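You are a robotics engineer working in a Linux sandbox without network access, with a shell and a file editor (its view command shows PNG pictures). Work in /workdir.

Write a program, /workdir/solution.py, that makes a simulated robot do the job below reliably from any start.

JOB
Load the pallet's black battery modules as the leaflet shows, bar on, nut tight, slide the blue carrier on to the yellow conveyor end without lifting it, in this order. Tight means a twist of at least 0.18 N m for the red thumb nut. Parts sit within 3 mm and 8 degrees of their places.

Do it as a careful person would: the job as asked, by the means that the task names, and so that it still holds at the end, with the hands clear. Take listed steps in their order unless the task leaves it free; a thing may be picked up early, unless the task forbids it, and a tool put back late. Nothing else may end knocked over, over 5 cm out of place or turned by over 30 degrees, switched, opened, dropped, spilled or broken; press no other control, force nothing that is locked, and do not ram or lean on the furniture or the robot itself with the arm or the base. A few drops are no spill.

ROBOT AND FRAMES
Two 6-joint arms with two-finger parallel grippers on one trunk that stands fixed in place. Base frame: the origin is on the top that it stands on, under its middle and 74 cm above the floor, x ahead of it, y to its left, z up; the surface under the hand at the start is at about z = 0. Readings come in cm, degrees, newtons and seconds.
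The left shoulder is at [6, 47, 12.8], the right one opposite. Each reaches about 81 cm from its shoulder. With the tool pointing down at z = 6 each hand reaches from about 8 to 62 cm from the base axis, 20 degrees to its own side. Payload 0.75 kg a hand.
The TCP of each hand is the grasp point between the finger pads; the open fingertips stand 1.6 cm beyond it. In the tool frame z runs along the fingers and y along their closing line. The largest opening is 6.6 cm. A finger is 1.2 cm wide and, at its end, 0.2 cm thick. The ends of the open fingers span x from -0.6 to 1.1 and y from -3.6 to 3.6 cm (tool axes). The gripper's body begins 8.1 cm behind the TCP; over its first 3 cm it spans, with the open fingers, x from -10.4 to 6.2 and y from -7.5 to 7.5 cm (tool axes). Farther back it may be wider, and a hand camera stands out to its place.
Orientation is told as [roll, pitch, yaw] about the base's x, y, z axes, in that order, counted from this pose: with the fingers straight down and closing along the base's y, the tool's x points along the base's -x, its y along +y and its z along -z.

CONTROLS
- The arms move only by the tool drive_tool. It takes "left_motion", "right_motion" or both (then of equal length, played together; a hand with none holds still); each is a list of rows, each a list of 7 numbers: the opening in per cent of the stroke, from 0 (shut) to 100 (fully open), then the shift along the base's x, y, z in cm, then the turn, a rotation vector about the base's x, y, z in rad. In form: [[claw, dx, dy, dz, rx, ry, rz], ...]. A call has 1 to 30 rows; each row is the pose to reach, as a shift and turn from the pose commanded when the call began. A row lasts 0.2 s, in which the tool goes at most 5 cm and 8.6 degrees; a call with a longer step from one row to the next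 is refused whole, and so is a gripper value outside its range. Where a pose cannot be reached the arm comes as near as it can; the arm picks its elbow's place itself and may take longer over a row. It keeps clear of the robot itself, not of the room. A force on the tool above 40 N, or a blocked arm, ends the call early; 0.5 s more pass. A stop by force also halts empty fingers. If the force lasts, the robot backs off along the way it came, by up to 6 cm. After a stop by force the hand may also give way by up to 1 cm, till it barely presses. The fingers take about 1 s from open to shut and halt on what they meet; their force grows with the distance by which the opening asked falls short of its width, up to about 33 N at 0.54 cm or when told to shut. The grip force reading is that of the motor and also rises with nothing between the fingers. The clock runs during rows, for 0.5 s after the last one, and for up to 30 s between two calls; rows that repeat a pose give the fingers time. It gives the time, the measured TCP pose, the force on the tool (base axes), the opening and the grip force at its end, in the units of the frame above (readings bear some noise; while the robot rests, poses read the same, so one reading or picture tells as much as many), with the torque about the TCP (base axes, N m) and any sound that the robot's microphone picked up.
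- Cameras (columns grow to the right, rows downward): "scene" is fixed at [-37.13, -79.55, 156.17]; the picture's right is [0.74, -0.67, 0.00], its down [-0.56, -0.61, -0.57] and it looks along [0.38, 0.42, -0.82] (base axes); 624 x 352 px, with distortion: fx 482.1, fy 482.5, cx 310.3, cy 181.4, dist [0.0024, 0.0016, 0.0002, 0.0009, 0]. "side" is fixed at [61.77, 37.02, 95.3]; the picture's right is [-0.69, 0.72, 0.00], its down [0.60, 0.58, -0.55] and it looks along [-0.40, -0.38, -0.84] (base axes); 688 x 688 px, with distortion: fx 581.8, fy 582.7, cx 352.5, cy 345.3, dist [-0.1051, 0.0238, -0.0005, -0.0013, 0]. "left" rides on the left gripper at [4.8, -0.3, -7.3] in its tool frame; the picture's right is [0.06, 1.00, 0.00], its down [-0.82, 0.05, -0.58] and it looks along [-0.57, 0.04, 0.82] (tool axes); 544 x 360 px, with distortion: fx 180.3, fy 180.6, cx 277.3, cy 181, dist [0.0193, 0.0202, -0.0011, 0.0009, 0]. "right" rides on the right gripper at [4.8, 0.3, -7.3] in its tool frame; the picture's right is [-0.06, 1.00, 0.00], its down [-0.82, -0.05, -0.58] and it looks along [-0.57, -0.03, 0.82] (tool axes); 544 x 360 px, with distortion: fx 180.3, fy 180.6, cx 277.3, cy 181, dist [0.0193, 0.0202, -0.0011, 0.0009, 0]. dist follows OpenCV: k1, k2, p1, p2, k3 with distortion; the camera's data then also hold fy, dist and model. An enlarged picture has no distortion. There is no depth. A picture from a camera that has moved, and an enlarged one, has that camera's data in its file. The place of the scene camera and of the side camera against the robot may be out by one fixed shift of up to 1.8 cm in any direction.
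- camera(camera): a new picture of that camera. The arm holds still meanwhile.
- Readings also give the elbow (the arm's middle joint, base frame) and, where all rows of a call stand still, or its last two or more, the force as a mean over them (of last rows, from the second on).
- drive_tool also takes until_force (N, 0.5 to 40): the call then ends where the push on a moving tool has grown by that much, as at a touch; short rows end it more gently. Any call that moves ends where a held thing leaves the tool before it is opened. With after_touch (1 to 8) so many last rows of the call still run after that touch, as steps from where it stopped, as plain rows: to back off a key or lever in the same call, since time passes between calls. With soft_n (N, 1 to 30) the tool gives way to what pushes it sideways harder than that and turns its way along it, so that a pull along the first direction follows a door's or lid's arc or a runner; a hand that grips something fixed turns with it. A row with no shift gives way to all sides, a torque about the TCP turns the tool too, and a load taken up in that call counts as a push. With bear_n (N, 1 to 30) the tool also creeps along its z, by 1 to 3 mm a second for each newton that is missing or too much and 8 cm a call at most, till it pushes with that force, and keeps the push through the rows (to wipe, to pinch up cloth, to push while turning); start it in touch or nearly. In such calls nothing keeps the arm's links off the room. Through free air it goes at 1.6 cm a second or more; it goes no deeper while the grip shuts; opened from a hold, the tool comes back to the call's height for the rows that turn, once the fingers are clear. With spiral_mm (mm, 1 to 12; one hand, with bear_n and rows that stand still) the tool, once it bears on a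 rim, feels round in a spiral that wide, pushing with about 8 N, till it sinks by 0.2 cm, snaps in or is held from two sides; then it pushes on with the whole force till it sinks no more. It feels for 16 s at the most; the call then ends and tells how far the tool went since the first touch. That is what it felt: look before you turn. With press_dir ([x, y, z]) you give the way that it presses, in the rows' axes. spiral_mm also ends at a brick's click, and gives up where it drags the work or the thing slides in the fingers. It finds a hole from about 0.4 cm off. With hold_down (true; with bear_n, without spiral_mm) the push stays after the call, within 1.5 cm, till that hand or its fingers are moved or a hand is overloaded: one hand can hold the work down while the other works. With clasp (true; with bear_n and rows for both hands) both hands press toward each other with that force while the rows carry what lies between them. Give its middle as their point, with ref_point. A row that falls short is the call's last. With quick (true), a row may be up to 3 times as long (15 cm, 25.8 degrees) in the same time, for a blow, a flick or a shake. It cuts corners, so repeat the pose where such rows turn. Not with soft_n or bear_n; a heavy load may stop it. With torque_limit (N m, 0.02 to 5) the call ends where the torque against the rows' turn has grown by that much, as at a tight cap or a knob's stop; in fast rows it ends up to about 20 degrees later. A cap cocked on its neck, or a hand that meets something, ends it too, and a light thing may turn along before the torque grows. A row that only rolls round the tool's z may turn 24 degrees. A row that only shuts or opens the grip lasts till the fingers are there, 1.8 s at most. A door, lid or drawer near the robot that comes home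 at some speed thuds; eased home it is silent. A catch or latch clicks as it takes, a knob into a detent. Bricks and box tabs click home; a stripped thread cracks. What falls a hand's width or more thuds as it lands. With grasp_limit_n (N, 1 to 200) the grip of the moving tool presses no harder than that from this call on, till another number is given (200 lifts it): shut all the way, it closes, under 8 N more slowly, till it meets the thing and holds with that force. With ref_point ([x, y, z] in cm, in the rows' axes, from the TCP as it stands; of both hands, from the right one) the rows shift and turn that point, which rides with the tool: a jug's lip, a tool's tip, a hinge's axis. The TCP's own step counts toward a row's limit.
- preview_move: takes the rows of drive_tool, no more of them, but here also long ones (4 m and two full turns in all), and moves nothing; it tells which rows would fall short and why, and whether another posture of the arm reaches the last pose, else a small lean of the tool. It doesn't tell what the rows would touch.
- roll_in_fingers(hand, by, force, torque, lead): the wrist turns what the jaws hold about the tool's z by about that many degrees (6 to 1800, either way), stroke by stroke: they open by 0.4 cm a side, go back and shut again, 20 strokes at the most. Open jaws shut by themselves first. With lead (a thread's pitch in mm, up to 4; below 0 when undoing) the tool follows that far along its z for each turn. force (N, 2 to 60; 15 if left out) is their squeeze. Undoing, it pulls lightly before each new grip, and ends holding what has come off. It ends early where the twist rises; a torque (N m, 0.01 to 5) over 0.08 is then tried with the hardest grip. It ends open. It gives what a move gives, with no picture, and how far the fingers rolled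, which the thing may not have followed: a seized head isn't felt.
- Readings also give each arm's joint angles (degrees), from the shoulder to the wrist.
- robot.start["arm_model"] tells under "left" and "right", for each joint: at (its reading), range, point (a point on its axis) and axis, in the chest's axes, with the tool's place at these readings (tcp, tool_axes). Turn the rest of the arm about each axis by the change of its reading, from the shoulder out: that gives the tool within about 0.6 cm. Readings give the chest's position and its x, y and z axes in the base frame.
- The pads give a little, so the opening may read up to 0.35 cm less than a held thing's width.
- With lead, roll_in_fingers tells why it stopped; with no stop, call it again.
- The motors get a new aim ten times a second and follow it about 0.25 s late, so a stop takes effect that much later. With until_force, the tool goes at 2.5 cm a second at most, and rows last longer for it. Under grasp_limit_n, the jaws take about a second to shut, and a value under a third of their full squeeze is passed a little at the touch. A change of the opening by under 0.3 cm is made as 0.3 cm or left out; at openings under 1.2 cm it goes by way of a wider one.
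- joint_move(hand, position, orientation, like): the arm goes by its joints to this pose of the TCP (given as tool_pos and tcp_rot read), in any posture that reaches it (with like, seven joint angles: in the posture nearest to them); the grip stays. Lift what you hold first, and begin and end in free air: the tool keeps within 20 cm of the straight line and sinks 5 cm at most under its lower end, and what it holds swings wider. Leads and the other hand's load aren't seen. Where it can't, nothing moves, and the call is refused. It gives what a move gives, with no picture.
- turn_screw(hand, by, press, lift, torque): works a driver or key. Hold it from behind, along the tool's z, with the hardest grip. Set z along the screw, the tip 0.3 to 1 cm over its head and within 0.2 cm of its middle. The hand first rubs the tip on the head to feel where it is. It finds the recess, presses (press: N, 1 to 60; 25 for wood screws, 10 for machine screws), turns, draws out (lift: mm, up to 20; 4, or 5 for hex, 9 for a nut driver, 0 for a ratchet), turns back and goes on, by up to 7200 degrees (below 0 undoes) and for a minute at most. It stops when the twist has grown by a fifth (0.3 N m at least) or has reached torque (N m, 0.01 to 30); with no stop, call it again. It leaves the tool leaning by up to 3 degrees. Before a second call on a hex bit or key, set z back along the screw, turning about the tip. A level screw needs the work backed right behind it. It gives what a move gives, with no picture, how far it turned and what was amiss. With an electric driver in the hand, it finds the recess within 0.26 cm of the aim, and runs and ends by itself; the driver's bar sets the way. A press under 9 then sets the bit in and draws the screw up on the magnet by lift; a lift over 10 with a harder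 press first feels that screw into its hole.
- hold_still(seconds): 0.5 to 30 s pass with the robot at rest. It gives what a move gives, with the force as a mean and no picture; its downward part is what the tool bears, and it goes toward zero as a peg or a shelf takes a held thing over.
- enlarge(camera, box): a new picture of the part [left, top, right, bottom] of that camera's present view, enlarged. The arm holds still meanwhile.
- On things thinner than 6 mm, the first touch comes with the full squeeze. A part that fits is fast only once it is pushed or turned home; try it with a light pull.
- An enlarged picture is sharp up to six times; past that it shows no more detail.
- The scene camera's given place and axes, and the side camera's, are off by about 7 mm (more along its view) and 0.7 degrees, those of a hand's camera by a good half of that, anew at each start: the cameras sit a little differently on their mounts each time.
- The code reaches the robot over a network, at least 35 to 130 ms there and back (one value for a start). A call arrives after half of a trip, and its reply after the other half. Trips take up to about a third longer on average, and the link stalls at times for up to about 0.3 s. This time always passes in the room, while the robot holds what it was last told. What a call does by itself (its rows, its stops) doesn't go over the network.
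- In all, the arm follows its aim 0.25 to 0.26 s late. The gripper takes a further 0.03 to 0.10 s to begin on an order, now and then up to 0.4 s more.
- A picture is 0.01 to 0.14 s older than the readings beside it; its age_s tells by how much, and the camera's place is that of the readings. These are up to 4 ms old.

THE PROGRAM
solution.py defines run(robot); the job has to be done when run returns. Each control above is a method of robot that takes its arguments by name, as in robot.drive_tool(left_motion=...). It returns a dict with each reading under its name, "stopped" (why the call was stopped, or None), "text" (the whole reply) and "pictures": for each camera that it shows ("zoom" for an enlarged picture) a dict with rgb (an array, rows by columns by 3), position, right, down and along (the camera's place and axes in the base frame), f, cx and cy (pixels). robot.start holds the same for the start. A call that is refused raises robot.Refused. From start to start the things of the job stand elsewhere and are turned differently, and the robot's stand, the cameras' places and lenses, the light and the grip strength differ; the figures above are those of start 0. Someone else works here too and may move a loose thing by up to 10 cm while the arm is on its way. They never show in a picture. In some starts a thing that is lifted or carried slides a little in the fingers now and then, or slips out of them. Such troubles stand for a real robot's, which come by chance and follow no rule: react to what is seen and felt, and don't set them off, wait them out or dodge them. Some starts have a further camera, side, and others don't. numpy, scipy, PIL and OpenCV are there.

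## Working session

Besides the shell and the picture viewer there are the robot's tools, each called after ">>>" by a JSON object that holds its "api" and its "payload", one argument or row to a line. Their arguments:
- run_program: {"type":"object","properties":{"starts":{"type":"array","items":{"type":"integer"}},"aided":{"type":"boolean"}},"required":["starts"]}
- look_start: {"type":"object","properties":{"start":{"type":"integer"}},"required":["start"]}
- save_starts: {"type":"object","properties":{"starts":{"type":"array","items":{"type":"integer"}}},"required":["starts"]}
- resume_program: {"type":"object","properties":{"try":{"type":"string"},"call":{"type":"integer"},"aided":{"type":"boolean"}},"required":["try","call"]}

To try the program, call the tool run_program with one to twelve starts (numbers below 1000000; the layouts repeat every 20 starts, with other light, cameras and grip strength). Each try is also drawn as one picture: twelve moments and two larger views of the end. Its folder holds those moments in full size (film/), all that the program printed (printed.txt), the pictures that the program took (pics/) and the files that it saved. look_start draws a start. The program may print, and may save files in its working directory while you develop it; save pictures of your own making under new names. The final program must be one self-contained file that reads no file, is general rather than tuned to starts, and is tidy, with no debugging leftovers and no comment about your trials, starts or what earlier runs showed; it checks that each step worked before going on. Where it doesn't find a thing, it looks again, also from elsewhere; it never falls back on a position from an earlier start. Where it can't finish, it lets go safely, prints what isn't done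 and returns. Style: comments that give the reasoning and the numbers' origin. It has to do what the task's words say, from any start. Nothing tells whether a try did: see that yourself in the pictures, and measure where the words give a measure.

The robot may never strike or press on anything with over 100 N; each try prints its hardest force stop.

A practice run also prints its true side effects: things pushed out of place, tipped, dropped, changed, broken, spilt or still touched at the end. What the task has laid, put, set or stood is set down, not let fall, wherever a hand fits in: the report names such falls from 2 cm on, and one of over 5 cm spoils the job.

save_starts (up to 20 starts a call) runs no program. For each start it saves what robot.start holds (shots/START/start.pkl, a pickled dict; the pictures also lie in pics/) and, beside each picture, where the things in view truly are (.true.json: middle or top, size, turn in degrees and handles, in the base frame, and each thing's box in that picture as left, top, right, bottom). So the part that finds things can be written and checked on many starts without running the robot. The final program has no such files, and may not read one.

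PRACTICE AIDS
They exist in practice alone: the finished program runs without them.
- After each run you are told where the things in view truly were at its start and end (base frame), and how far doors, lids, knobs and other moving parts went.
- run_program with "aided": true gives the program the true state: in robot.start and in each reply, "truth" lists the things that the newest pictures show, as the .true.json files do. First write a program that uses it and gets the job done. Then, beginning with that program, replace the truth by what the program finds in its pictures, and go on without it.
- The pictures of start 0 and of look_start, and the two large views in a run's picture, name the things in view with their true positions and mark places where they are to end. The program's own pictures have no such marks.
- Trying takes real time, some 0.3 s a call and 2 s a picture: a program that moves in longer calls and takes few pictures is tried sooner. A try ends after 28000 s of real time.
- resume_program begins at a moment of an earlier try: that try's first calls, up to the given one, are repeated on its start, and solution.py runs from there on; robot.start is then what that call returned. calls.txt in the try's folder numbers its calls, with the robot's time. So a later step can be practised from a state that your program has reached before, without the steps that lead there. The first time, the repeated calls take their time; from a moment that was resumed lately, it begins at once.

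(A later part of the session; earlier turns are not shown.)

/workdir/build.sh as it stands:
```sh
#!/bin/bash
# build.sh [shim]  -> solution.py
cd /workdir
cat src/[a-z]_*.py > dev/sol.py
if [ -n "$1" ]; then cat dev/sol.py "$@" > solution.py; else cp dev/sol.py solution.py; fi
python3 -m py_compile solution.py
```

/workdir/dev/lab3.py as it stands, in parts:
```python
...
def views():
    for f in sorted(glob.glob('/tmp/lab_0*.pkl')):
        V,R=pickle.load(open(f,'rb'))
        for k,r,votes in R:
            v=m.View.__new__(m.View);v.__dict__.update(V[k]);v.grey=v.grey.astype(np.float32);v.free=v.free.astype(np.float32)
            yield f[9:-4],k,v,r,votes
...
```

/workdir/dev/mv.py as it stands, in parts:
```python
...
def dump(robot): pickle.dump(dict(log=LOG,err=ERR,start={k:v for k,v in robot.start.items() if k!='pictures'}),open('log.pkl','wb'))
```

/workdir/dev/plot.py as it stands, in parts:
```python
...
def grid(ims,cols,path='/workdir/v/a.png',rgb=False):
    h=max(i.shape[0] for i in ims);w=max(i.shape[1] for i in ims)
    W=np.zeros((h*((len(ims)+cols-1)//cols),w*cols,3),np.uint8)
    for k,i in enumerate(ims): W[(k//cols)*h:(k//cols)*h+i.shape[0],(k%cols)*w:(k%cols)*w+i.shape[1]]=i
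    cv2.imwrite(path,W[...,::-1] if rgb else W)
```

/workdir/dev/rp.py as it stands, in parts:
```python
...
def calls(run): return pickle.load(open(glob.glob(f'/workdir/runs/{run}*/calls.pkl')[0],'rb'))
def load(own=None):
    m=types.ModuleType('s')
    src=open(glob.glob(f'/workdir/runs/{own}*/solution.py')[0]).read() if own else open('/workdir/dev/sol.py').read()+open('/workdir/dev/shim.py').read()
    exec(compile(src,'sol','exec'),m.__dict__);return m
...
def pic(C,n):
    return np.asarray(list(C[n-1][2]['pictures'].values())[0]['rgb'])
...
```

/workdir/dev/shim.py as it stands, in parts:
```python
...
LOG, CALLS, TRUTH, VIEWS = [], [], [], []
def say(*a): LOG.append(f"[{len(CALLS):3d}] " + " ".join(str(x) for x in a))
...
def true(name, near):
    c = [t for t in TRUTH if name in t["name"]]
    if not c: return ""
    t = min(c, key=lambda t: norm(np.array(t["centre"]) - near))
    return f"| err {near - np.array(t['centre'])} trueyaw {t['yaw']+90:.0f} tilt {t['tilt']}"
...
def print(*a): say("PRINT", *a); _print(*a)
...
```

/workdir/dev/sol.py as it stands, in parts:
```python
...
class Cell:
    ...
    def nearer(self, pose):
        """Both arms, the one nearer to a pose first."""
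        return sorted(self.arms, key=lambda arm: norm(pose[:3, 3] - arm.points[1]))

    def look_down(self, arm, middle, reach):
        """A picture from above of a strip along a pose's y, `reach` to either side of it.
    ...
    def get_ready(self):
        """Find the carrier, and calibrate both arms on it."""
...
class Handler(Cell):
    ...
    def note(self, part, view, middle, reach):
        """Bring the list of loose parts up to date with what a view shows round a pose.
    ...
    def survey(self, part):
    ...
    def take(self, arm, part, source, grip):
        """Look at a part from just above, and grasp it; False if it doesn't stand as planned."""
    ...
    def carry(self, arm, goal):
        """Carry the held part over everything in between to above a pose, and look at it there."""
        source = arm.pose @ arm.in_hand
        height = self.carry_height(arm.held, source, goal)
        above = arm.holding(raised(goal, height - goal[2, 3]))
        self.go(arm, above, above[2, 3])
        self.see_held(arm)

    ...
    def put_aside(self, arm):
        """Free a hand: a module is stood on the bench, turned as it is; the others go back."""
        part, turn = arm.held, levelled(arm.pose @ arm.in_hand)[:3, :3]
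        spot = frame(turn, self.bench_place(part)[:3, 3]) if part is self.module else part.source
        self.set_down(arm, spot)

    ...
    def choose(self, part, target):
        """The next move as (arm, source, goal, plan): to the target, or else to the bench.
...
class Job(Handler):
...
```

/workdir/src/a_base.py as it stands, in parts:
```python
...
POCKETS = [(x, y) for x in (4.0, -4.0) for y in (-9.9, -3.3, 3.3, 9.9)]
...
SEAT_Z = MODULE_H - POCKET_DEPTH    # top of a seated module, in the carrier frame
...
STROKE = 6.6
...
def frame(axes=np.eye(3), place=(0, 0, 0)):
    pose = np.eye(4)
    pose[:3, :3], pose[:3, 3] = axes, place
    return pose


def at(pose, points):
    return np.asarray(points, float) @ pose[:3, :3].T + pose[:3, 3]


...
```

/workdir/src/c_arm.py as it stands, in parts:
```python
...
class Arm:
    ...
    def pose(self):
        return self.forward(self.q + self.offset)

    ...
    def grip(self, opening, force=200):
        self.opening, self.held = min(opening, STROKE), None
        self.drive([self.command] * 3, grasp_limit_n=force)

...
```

```bash
cd /workdir; ls dev; python3 - <<'E'
import json,glob
f=glob.glob('shots/*/pics/*scene.true.json')[0]
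d=json.load(open(f));print(d[0] if isinstance(d,list) else list(d.items())[:2])
E
ls runs | tr '\n' ' '; cat dev/exp.py 2>/dev/null | head -60
```

```text
an_j.py
an_j2.py
ba.py
cal1.py
cal2.py
calx.pkl
calx.py
caly.py
e1.py
e2.py
e3.py
ed.py
evf.py
evlid.py
evn.pkl
evn.py
evn2.py
evs.py
exp.py
fing.pkl
fingx.py
fingy.py
fv.pkl
geo.py
lab1.py
lab2.py
lab3.py
lab4.py
lagdata.py
meas1.py
meas2.py
meas3.py
mkresume.py
mv.py
notes.pkl
notes.py
plot.py
q1.py
q10.py
q2.py
q3.py
q4.py
q5.py
q6.py
q7.py
q8.py
q9.py
rp.py
same.py
shim.py
sol.py
spots.py
state.py
studs.pkl
studs.py
t1.py
t2.py
trk.py
x1.py
xlib.py
[('time_s', 0.0), ('things', [{'name': 'compact battery module', 'centre': [41.3, 40.9, 8.3], 'size': [4.6, 4.6, 8.6], 'yaw': -130.0, 'tilt': 0, 'foot_top_z': [4.0, 12.6], 'box': [255, 73, 270, 100]}, {'name': 'compact battery module', 'centre': [38.8, 34.7, 8.3], 'size': [4.6, 4.6, 8.6], 'yaw': -81.0, 'tilt': 0, 'foot_top_z': [4.0, 12.6], 'box': [261, 86, 275, 113]}, {'name': 'compact battery module', 'centre': [35.9, 28.6, 8.3], 'size': [4.6, 4.6, 8.6], 'yaw': -149.0, 'tilt': 0, 'foot_top_z': [4.0, 12.6], 'box': [265, 100, 281, 128]}, {'name': 'compact battery module', 'centre': [33.2, 22.3, 8.3], 'size': [4.6, 4.6, 8.6], 'yaw': -116.0, 'tilt': 0, 'foot_top_z': [4.0, 12.6], 'box': [270, 115, 288, 144]}, {'name': 'compact battery module', 'centre': [33.0, 44.4, 8.3], 'size': [4.6, 4.6, 8.6], 'yaw': -99.0, 'tilt': 0, 'foot_top_z': [4.0, 12.6], 'box': [228, 78, 244, 104]}, {'name': 'compact battery module', 'centre': [30.3, 38.2, 8.3], 'size': [4.6, 4.6, 8.6], 'yaw': -108.0, 'tilt': 0, 'foot_top_z': [4.0, 12.6], 'box': [232, 93, 249, 120]}, {'name': 'compact battery module', 'centre': [27.8, 31.9, 8.3], 'size': [4.6, 4.6, 8.6], 'yaw': -130.0, 'tilt': 0, 'foot_top_z': [4.0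, 12.6], 'box': [237, 107, 255, 133]}, {'name': 'compact battery module', 'centre': [25.2, 25.6, 8.3], 'size': [4.6, 4.6, 8.6], 'yaw': -140.0, 'tilt': 0, 'foot_top_z': [4.0, 12.6], 'box': [242, 122, 261, 152]}, {'name': 'hold-down bar', 'centre': [44.7, -27.3, 5.5], 'size': [24.4, 5.0, 1.0], 'yaw': -90.0, 'tilt': 0, 'foot_top_z': [5.0, 6.0], 'box': [388, 185, 474, 256]}, {'name': 'red thumb nut', 'centre': [44.8, -43.8, 5.7], 'size': [3.0, 3.0, 1.4], 'yaw': -90.0, 'tilt': 0, 'foot_top_z': [5.0, 6.4], 'box': [476, 254, 490, 267]}, {'name': 'blue carrier', 'centre': [27.5, -0.2, 10.4], 'size': [27.0, 15.0, 12.3], 'yaw': -90.0, 'tilt': 0, 'foot_top_z': [4.2, 16.5], 'box': [266, 151, 367, 240]}, {'name': 'shallow cardboard tray', 'centre': [33.2, 33.3, 5.0], 'size': [29.0, 18.4, 2.8], 'yaw': -113.0, 'tilt': 0, 'foot_top_z': [3.6, 6.4], 'box': [222, 81, 300, 161]}, {'name': 'quarter pallet', 'centre': [33.2, 33.3, 1.8], 'size': [29.6, 19.0, 3.6], 'yaw': -113.0, 'tilt': 0, 'foot_top_z': [0.0, 3.6], 'box': [222, 98, 300, 169]}, {'name': 'conveyor roller', 'centre': [27.5, -44.6, 3.0], 'moves': 'turns', 'axis': [1.0, 0.0, 0.0], 'pivot': [27.5, -44.6, 3.0], 'now': 0.0, 'shut_open': [0.0, 360.0], 'box': [417, 289, 462, 330]}, {'name': 'conveyor roller', 'centre': [27.5, -39.5, 3.0], 'moves': 'turns', 'axis': [1.0, 0.0, 0.0], 'pivot': [27.5, -39.5, 3.0], 'now': 0.0, 'shut_open': [0.0, 360.0], 'box': [401, 274, 445, 321]}, {'name': 'conveyor roller', 'centre': [27.5, -34.5, 3.0], 'moves': 'turns', 'axis': [1.0, 0.0, 0.0], 'pivot': [27.5, -34.5, 3.0], 'now': 0.0, 'shut_open': [0.0, 360.0], 'box': [385, 260, 429, 304]}])]
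002_start1 003_start9 004_start9 005_start3 005_start9 006_start29 007_start3 008_start26 008_start31 009_start26 010_start26 011_start21 011_start26 012_start21 013_start20 013_start27 013_start31 013_start32 013_start33 013_start34 014_start40 014_start42 014_start43 014_start44 014_start45 014_start46 014_start47 014_start48 014_start50 014_start55 014_start57 014_start59 015_start46 016_start57 016_start63 016_start67 016_start69 016_start71 016_start72 016_start73 016_start74 016_start75 016_start76 016_start78 016_start79 017_start72 018_start72 019_start72 020_start72 021_start72 022_start72 023_start72 024_start100 024_start101 024_start102 024_start103 024_start104 024_start105 025_start104 026_start104 027_start104 028_start106 028_start107 028_start108 028_start109 028_start110 028_start111 028_start112 029_start106 029_start108 029_start113 029_start114 029_start115 029_start116 029_start117 030_start117 030_start118 030_start119 030_start120 030_start121 030_start122 030_start123 
MOVES = {"bar": (8.5, 2, 15), "nut": (7, -4, 0)}
_fetch = Handler.fetch
def fetch(s, part, *a):
    s.survey(part)
    src = part.loose[0]
    dx, dy, turn = MOVES[part.name]
    spot = frame(about_z(turn) @ src[:3, :3], (src[0, 3] + dx, src[1, 3] + dy, part.height))
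    arm = s.right
    grip, turned = s.plan(arm, part, src, spot)
    s.take(arm, part, src, grip)
    s.set_down(arm, turned)
    s.park(arm); arm.look()
    print("moved", part.name, [(t["centre"], t["yaw"], t["tilt"]) for t in TRUTH if part.name in t["name"]])
    part.loose = [src]
    return _fetch(s, part, *a)
Handler.fetch = fetch
Job.send_off = lambda s: None
```

```bash
cd /workdir; cat > dev/exp_drop.py <<'E'

# ---- experiment: drop modules on the way, and take pictures of how they come to rest
RNG = np.random.default_rng()
def slip_hook(arm, lo=0.35):
    """The next drive_tool of this arm lets go on the way."""
    rec = arm.robot
    def drive_tool(**k):
        del rec.drive_tool
        key = arm.side + "_motion"; rows = [list(r) for r in k[key]]
        d = np.array([np.hypot(r[1], r[2]) for r in rows])
        want = RNG.uniform(lo, 0.85) * d.max()
        n = max(int(np.argmax(d >= want)), 4)
        rows = rows[:n + 1]
        for r in rows[-3:]: r[0] = 100
        rec.drive_tool(**{key: rows})
        rep = dict(rec.drive_tool(**{key: [[100 * arm.opening / STROKE, 0, 0, 0, 0, 0, 0]]}))
        rep["stopped"] = "the held thing left the tool (experiment)"
        say("SLIP at row", n, "of", len(k[key]))
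        return rep
    rec.drive_tool = drive_tool
def _run(robot):
    job = Job(robot); job.get_ready(); part = job.module
    job.survey(part); data = []
    known = {}
    def truth(): 
        return [t for t in TRUTH if "module" in t["name"]]
    for k in range(12):
        try:
            if not part.loose: job.survey(part)
            target = job.carrier @ frame(place=(*POCKETS[RNG.integers(8)], SEAT_Z))
            arm, source, goal, (grip, turned) = job.choose(part, target)
            if not job.take(arm, part, source, grip): continue
            slip_hook(arm)
            job.carry(arm, turned)
        except Mishap as e:
            say("mishap", e)
            if "drive_tool" in vars(robot): del robot.drive_tool
            if arm.held: job.put_aside(arm); continue
            arm.grip(part.opening)
            place = frame(place=arm.pose[:3, 3]); views = []
            for step in [(0, 0), (-11, 0), (11, 0), (0, -15), (0, 15)]:
                middle = frame(place=(*at(place, (*step, 0))[:2], 6))
                a = job.nearer(middle)[0]
                v = job.look_down(a, middle, 15)
                job.note(part, v, middle, 16)
                views.append((len(CALLS), v.pose, v.free.astype(np.uint8), truth()))
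            data.append(dict(place=place, views=views, loose=list(part.loose), carrier=job.carrier))
            odd = {tuple(t["centre"]): t["tilt"] for v in views for t in v[3] if t["tilt"] > 3}
            print(k, place[:3, 3], odd)
            pickle.dump(data, open("drops.pkl", "wb"))
            if len(data) >= 7: break
        except Trouble as e:
            print(e); break
E
./build.sh dev/shim.py dev/exp_drop.py
```

```text
(no output)
```

>>> {"api": "run_program", "payload": {
  "starts": [120,118,123,119],
  "aided": true
}}

```text
start 120: the program ran to its end; ended at 295 s after 184 calls; force stops 0; side effects: none; picture: runs/031_start120/film.png
truly, at the start (base frame, cm): compact battery module middle [40.2, 34.3, 8.3], turned -109.0 degrees; compact battery module middle [40.0, 27.5, 8.3], turned -60.0 degrees; compact battery module middle [39.5, 20.8, 8.3], turned -128.0 degrees; compact battery module middle [39.2, 14.0, 8.3], turned -95.0 degrees; compact battery module middle [31.2, 34.6, 8.3], turned -78.0 degrees; compact battery module middle [30.9, 27.8, 8.3], turned -87.0 degrees; compact battery module middle [30.8, 21.1, 8.3], turned -109.0 degrees; compact battery module middle [30.6, 14.2, 8.3], turned -119.0 degrees; hold-down bar middle [42.7, -28.5, 5.5], turned -83.0 degrees; red thumb nut middle [44.7, -44.9, 5.7], turned -83.0 degrees; blue carrier middle [27.5, -10.2, 10.4], turned -90.0 degrees; shallow cardboard tray middle [35.3, 24.3, 5.0], turned -92.0 degrees; quarter pallet middle [35.3, 24.3, 1.8], turned -92.0 degrees; conveyor roller middle [27.5, -24.3, 3.0], turned to 0.0 degrees (shut 0.0, open 360.0); conveyor roller middle [27.5, -29.3, 3.0], turned to 0.0 degrees (shut 0.0, open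 360.0); loading leaflet middle [58.8, 7.6, 13.3], turned -96.0 degrees
truly, at the end (base frame, cm): compact battery module middle [40.2, 34.3, 8.3], turned -109.0 degrees; compact battery module middle [40.0, 27.5, 8.3], turned -60.0 degrees; compact battery module middle [27.8, 13.1, 8.1], turned -119.0 degrees; compact battery module middle [33.9, 15.4, 6.3], turned -156.0 degrees; compact battery module middle [31.2, 34.6, 8.3], turned -78.0 degrees; compact battery module middle [29.2, 24.8, 8.3], turned -86.0 degrees; compact battery module middle [19.5, 14.4, 2.3], turned -92.0 degrees; compact battery module middle [27.0, 5.8, 7.6], turned -115.0 degrees; hold-down bar middle [42.7, -28.5, 5.5], turned -83.0 degrees; red thumb nut middle [44.7, -44.9, 5.7], turned -83.0 degrees; blue carrier middle [27.5, -10.2, 10.4], turned -90.0 degrees; conveyor roller middle [27.5, -39.4, 3.0], turned to 0.0 degrees (shut 0.0, open 360.0); conveyor roller middle [27.5, -44.5, 3.0], turned to 0.0 degrees (shut 0.0, open 360.0); conveyor roller middle [27.5, -34.4, 3.0], turned to 0.0 degrees (shut 0.0, open 360.0); conveyor roller middle [27.5, -49.5, 3.0], turned to 0.0 degrees (shut 0.0, open 360.0); conveyor roller middle [27.5, -29.3, 3.0], turned to 0.0 degrees (shut 0.0, open 360.0)
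truly, parts that move: conveyor roller turns from 0 (shut) to 360 (open) degrees: 0 at the start, 0 to 0 on the way, 0 at the end; conveyor roller turns from 0 (shut) to 360 (open) degrees: 0 at the start, 0 to 0 on the way, 0 at the end; conveyor roller turns from 0 (shut) to 360 (open) degrees: 0 at the start, 0 to 0 on the way, 0 at the end; conveyor roller turns from 0 (shut) to 360 (open) degrees: 0 at the start, 0 to 0 on the way, 0 at the end; conveyor roller turns from 0 (shut) to 360 (open) degrees: 0 at the start, 0 to 0 on the way, 0 at the end; conveyor roller turns from 0 (shut) to 360 (open) degrees: 0 at the start, 0 to 0 on the way, 0 at the end; conveyor roller turns from 0 (shut) to 360 (open) degrees: -0 at the start, -0 to 0.2 on the way, 0.2 at the end; conveyor roller turns from 0 (shut) to 360 (open) degrees: -0 at the start, -0 to 0.2 on the way, 0.2 at the end
Calibrated on 10 pictures, with a misfit of 0.8 sigma.
0 [25.89  3.7  16.39] {}
1 [18.42  0.81 16.3 ] {(27.0, 5.8, 7.6): 65}
2 [32.94  7.69 15.94] {(27.0, 5.8, 7.6): 65}
3 [29.2   0.42 16.44] {(36.5, 16.6, 6.3): 90, (27.0, 5.8, 7.6): 65}
4 [19.42  4.38 16.52] {(36.5, 16.6, 6.3): 90, (19.5, 14.4, 2.3): 90, (27.0, 5.8, 7.6): 65}
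5 [27.23  8.73 16.29] {(27.8, 13.1, 8.1): 60, (33.9, 15.4, 6.3): 90, (19.5, 14.4, 2.3): 90, (27.0, 5.8, 7.6): 64}
6 [22.61 12.06 16.39] {(27.8, 13.1, 8.1): 60, (33.9, 15.4, 6.3): 90, (19.5, 14.4, 2.3): 90, (27.0, 5.8, 7.6): 64}

start 118: the program ran to its end; ended at 294 s after 185 calls; force stops 0; side effects: none; picture: runs/031_start118/film.png
truly, at the start (base frame, cm): compact battery module middle [34.7, 32.7, 8.3], turned -103.0 degrees; compact battery module middle [35.2, 25.9, 8.3], turned -55.0 degrees; compact battery module middle [35.3, 19.2, 8.3], turned -122.0 degrees; compact battery module middle [35.7, 12.4, 8.3], turned -90.0 degrees; compact battery module middle [25.7, 32.1, 8.3], turned -72.0 degrees; compact battery module middle [26.1, 25.3, 8.3], turned -82.0 degrees; compact battery module middle [26.6, 18.6, 8.3], turned -104.0 degrees; compact battery module middle [27.1, 11.7, 8.3], turned -114.0 degrees; hold-down bar middle [48.6, -31.2, 5.5], turned -100.0 degrees; red thumb nut middle [45.7, -47.4, 5.7], turned -100.0 degrees; blue carrier middle [32.5, -15.2, 10.4], turned -90.0 degrees; shallow cardboard tray middle [30.9, 22.2, 5.0], turned -86.0 degrees; quarter pallet middle [30.9, 22.2, 1.8], turned -86.0 degrees; conveyor roller middle [32.5, -29.3, 3.0], turned to 0.0 degrees (shut 0.0, open 360.0); conveyor roller middle [32.5, -34.3, 3.0], turned to 0.0 degrees (shut 0.0, open 360.0); conveyor roller middle [32.5, -39.4, 3.0], turned to 0.0 degrees (shut 0.0, open 360.0)
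truly, at the end (base frame, cm): compact battery module middle [34.7, 32.7, 8.3], turned -103.0 degrees; compact battery module middle [35.3, 26.3, 8.3], turned -58.0 degrees; compact battery module middle [12.8, 10.1, 2.3], turned 40.0 degrees; compact battery module middle [37.9, 14.8, 6.3], turned 4.0 degrees; compact battery module middle [25.7, 32.1, 8.3], turned -72.0 degrees; compact battery module middle [31.8, 20.2, 6.3], turned 138.0 degrees; compact battery module middle [17.4, -12.9, 2.3], turned 92.0 degrees; compact battery module middle [25.5, 12.6, 6.3], turned 10.0 degrees; hold-down bar middle [48.6, -31.2, 5.5], turned -100.0 degrees; red thumb nut middle [45.7, -47.4, 5.7], turned -100.0 degrees; blue carrier middle [32.5, -15.2, 10.4], turned -90.0 degrees; conveyor roller middle [32.5, -39.4, 3.0], turned to 0.0 degrees (shut 0.0, open 360.0); conveyor roller middle [32.5, -44.4, 3.0], turned to 0.0 degrees (shut 0.0, open 360.0); shallow cardboard tray middle [30.9, 22.2, 5.0], turned -86.0 degrees; conveyor roller middle [32.5, -34.3, 3.0], turned to 0.0 degrees (shut 0.0, open 360.0); conveyor roller middle [32.5, -49.5, 3.0], turned to 0.0 degrees (shut 0.0, open 360.0)
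truly, parts that move: conveyor roller turns from 0 (shut) to 360 (open) degrees: 0 at the start, 0 to 0 on the way, 0 at the end; conveyor roller turns from 0 (shut) to 360 (open) degrees: 0 at the start, 0 to 0 on the way, 0 at the end; conveyor roller turns from 0 (shut) to 360 (open) degrees: 0 at the start, 0 to 0 on the way, 0 at the end; conveyor roller turns from 0 (shut) to 360 (open) degrees: 0 at the start, 0 to 0 on the way, 0 at the end; conveyor roller turns from 0 (shut) to 360 (open) degrees: 0 at the start, 0 to 0 on the way, 0 at the end; conveyor roller turns from 0 (shut) to 360 (open) degrees: -0 at the start, -0 to -0 on the way, -0 at the end; conveyor roller turns from 0 (shut) to 360 (open) degrees: -0 at the start, -0 to -0 on the way, -0 at the end; conveyor roller turns from 0 (shut) to 360 (open) degrees: 0 at the start, 0 to 0 on the way, 0 at the end
Calibrated on 10 pictures, with a misfit of 0.6 sigma.
0 [18.78  0.92 16.47] {}
1 [22.55  2.11 22.03] {(32.0, 14.0, 6.3): 90}
2 [33.3  -0.81 16.14] {(32.0, 14.0, 6.3): 90, (26.4, 12.8, 6.3): 90}
3 [16.05 -1.41 22.2 ] {(31.9, 14.0, 6.3): 90, (16.5, 8.6, 2.3): 90, (26.4, 12.8, 6.3): 90}
4 [26.92  9.32 16.34] {(31.9, 14.0, 6.3): 90, (16.5, 8.6, 2.3): 90, (26.4, 12.8, 6.3): 90}
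5 [21.68  3.7  16.46] {(12.8, 10.1, 2.3): 90, (35.5, 14.5, 6.3): 90, (17.4, -12.9, 2.3): 90, (25.6, 12.6, 6.3): 90}
6 [27.5   4.08 16.41] {(12.8, 10.1, 2.3): 90, (37.9, 14.8, 6.3): 90, (31.8, 20.2, 6.3): 90, (17.4, -12.9, 2.3): 90, (25.5, 12.6, 6.3): 90}

start 123: the program ran to its end; ended at 295 s after 189 calls; force stops 0; side effects: none; picture: runs/031_start123/film.png
truly, at the start (base frame, cm): compact battery module middle [41.3, 40.9, 8.3], turned -130.0 degrees; compact battery module middle [38.8, 34.6, 8.3], turned -81.0 degrees; compact battery module middle [35.9, 28.6, 8.3], turned -149.0 degrees; compact battery module middle [33.2, 22.3, 8.3], turned -116.0 degrees; compact battery module middle [33.1, 44.4, 8.3], turned -99.0 degrees; compact battery module middle [30.3, 38.2, 8.3], turned -108.0 degrees; compact battery module middle [27.9, 31.9, 8.3], turned -130.0 degrees; compact battery module middle [25.2, 25.6, 8.3], turned -140.0 degrees; hold-down bar middle [44.7, -27.3, 5.5], turned -90.0 degrees; red thumb nut middle [44.8, -43.8, 5.7], turned -90.0 degrees; blue carrier middle [27.5, -0.2, 10.4], turned -90.0 degrees; conveyor roller middle [27.5, -14.3, 3.0], turned to 0.0 degrees (shut 0.0, open 360.0); shallow cardboard tray middle [33.2, 33.3, 5.0], turned -113.0 degrees; conveyor roller middle [27.5, -19.3, 3.0], turned to 0.0 degrees (shut 0.0, open 360.0); quarter pallet middle [33.2, 33.3, 1.8], turned -113.0 degrees; conveyor roller middle [27.5, -24.4, 3.0], turned to 0.0 degrees (shut 0.0, open 360.0)
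truly, at the end (base frame, cm): compact battery module middle [41.3, 40.9, 8.3], turned -130.0 degrees; compact battery module middle [38.8, 34.6, 8.3], turned -81.0 degrees; compact battery module middle [35.3, 22.5, 8.3], turned -137.0 degrees; compact battery module middle [26.9, 14.0, 9.9], turned -101.0 degrees; compact battery module middle [33.1, 44.4, 8.3], turned -99.0 degrees; compact battery module middle [30.3, 38.2, 8.3], turned -108.0 degrees; compact battery module middle [27.8, 33.1, 8.3], turned -120.0 degrees; compact battery module middle [29.7, 25.5, 6.3], turned 152.0 degrees; hold-down bar middle [44.7, -27.3, 5.5], turned -90.0 degrees; red thumb nut middle [44.8, -43.8, 5.7], turned -90.0 degrees; blue carrier middle [27.5, -0.2, 10.4], turned -90.0 degrees; conveyor roller middle [27.5, -39.5, 3.0], turned to 0.0 degrees (shut 0.0, open 360.0); conveyor roller middle [27.5, -44.6, 3.0], turned to 0.0 degrees (shut 0.0, open 360.0); conveyor roller middle [27.5, -34.5, 3.0], turned to 0.0 degrees (shut 0.0, open 360.0); shallow cardboard tray middle [33.2, 33.3, 5.0], turned -113.0 degrees; conveyor roller middle [27.5, -29.4, 3.0], turned to 0.0 degrees (shut 0.0, open 360.0)
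truly, parts that move: conveyor roller turns from 0 (shut) to 360 (open) degrees: 0 at the start, 0 to 0 on the way, 0 at the end; conveyor roller turns from 0 (shut) to 360 (open) degrees: 0 at the start, 0 to 0 on the way, 0 at the end; conveyor roller turns from 0 (shut) to 360 (open) degrees: 0 at the start, 0 to 0 on the way, 0 at the end; conveyor roller turns from 0 (shut) to 360 (open) degrees: 0 at the start, 0 to 0 on the way, 0 at the end; conveyor roller turns from 0 (shut) to 360 (open) degrees: 0 at the start, 0 to 0 on the way, 0 at the end; conveyor roller turns from 0 (shut) to 360 (open) degrees: 0 at the start, 0 to 0 on the way, 0 at the end; conveyor roller turns from 0 (shut) to 360 (open) degrees: 0 at the start, 0 to 0 on the way, 0 at the end; conveyor roller turns from 0 (shut) to 360 (open) degrees: -0 at the start, -0 to -0 on the way, -0 at the end
Calibrated on 10 pictures, with a misfit of 0.9 sigma.
0 [26.73 14.07 16.55] {}
1 [26.07 13.33 16.34] {}
2 [19.83  4.29 16.43] {}
3 [29.66 13.01 16.17] {}
4 [28.73 14.05 16.28] {}
5 [29.28 11.36 16.55] {(29.7, 25.5, 6.3): 90}
6 [33.14 13.07 16.4 ] {(29.7, 25.5, 6.3): 90}

start 119: the program ran to its end; ended at 279 s after 178 calls; force stops 0; side effects: none; picture: runs/031_start119/film.png
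truly, at the start (base frame, cm): compact battery module middle [50.3, 36.9, 8.3], turned -111.0 degrees; compact battery module middle [49.9, 30.1, 8.3], turned -62.0 degrees; compact battery module middle [49.2, 23.4, 8.3], turned -130.0 degrees; compact battery module middle [48.6, 16.6, 8.3], turned -98.0 degrees; compact battery module middle [41.4, 37.5, 8.3], turned -80.0 degrees; compact battery module middle [40.8, 30.7, 8.3], turned -89.0 degrees; compact battery module middle [40.5, 24.0, 8.3], turned -111.0 degrees; compact battery module middle [40.0, 17.1, 8.3], turned -122.0 degrees; hold-down bar middle [48.9, -16.9, 5.5], turned -87.0 degrees; red thumb nut middle [49.8, -33.4, 5.7], turned -87.0 degrees; blue carrier middle [32.5, -5.2, 10.4], turned -90.0 degrees; conveyor roller middle [32.5, -19.3, 3.0], turned to 0.0 degrees (shut 0.0, open 360.0); conveyor roller middle [32.5, -24.3, 3.0], turned to 0.0 degrees (shut 0.0, open 360.0); conveyor roller middle [32.5, -29.4, 3.0], turned to 0.0 degrees (shut 0.0, open 360.0); bar rest middle [49.1, -20.9, 2.5], turned -87.0 degrees; conveyor roller middle [32.5, -34.4, 3.0], turned to 0.0 degrees (shut 0.0, open 360.0)
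truly, at the end (base frame, cm): compact battery module middle [50.3, 36.9, 8.3], turned -111.0 degrees; compact battery module middle [49.9, 30.1, 8.3], turned -62.0 degrees; compact battery module middle [44.6, 18.6, 6.3], turned 176.0 degrees; compact battery module middle [37.5, 12.1, 9.2], turned -95.0 degrees; compact battery module middle [41.4, 37.5, 8.3], turned -80.0 degrees; compact battery module middle [39.0, 26.1, 8.3], turned -89.0 degrees; compact battery module middle [25.4, 17.1, 2.3], turned -75.0 degrees; compact battery module middle [38.0, 18.6, 6.3], turned 176.0 degrees; hold-down bar middle [48.9, -16.9, 5.5], turned -87.0 degrees; red thumb nut middle [49.8, -33.4, 5.7], turned -87.0 degrees; blue carrier middle [32.5, -5.2, 10.4], turned -90.0 degrees; conveyor roller middle [32.5, -39.5, 3.0], turned to 0.0 degrees (shut 0.0, open 360.0); conveyor roller middle [32.5, -44.5, 3.0], turned to 0.0 degrees (shut 0.0, open 360.0); conveyor roller middle [32.5, -34.4, 3.0], turned to 0.0 degrees (shut 0.0, open 360.0); conveyor roller middle [32.5, -49.6, 3.0], turned to 0.0 degrees (shut 0.0, open 360.0); shallow cardboard tray middle [45.1, 27.0, 5.0], turned -94.0 degrees
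truly, parts that move: conveyor roller turns from 0 (shut) to 360 (open) degrees: 0 at the start, 0 to 0 on the way, 0 at the end; conveyor roller turns from 0 (shut) to 360 (open) degrees: 0 at the start, 0 to 0 on the way, 0 at the end; conveyor roller turns from 0 (shut) to 360 (open) degrees: 0 at the start, 0 to 0 on the way, 0 at the end; conveyor roller turns from 0 (shut) to 360 (open) degrees: 0 at the start, 0 to 0 on the way, 0 at the end; conveyor roller turns from 0 (shut) to 360 (open) degrees: 0 at the start, 0 to 0 on the way, 0 at the end; conveyor roller turns from 0 (shut) to 360 (open) degrees: 0 at the start, 0 to 0 on the way, 0 at the end; conveyor roller turns from 0 (shut) to 360 (open) degrees: 0 at the start, 0 to 0 on the way, 0 at the end; conveyor roller turns from 0 (shut) to 360 (open) degrees: -0 at the start, -0 to -0 on the way, -0 at the end
Calibrated on 10 pictures, with a misfit of 0.7 sigma.
0 [32.43  2.72 16.43] {(38.2, 17.9, 6.3): 90}
1 [27.4   3.72 16.07] {(37.5, 12.1, 9.2): 34, (38.0, 18.6, 6.3): 90}
2 [41.24 23.87 15.84] {(37.5, 12.1, 9.2): 34, (38.0, 18.6, 6.3): 90}
3 [27.47  9.21 21.98] {(37.5, 12.1, 9.2): 34, (25.4, 17.1, 2.3): 90, (38.0, 18.6, 6.3): 90}
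4 [39.83  2.95 16.22] {(44.6, 18.5, 6.3): 90, (37.5, 12.1, 9.2): 34, (25.4, 17.1, 2.3): 90, (38.0, 18.6, 6.3): 90}
5 [35.03 15.79 16.38] {(44.6, 18.6, 6.3): 90, (37.5, 12.1, 9.2): 34, (25.4, 17.1, 2.3): 90, (38.0, 18.6, 6.3): 90}
6 [39.07 17.13 16.53] {(44.6, 18.6, 6.3): 90, (37.5, 12.1, 9.2): 34, (25.4, 17.1, 2.3): 90, (38.0, 18.6, 6.3): 90}
```

```bash
cd /workdir/dev; python3 - <<'E'
from rp import *
ims=[]
for run,ks in (('031_start120',(1,6)),('031_start123',(6,)),('031_start119',(1,5)),('031_start118',(6,))):
    start,C=calls(run);D=pickle.load(open(f'/workdir/runs/{run}/drops.pkl','rb'))
    for k in ks:
        n=D[k]['views'][0][0]
        im=pic(C,n);im=(255*(im/255)**.7).astype(np.uint8).copy();cv2.putText(im,f'{run} {k} {n}',(5,20),0,.6,(255,255,0),2);ims.append(im)
grid(ims,3,rgb=True)
E
```

```text
(no output)
```

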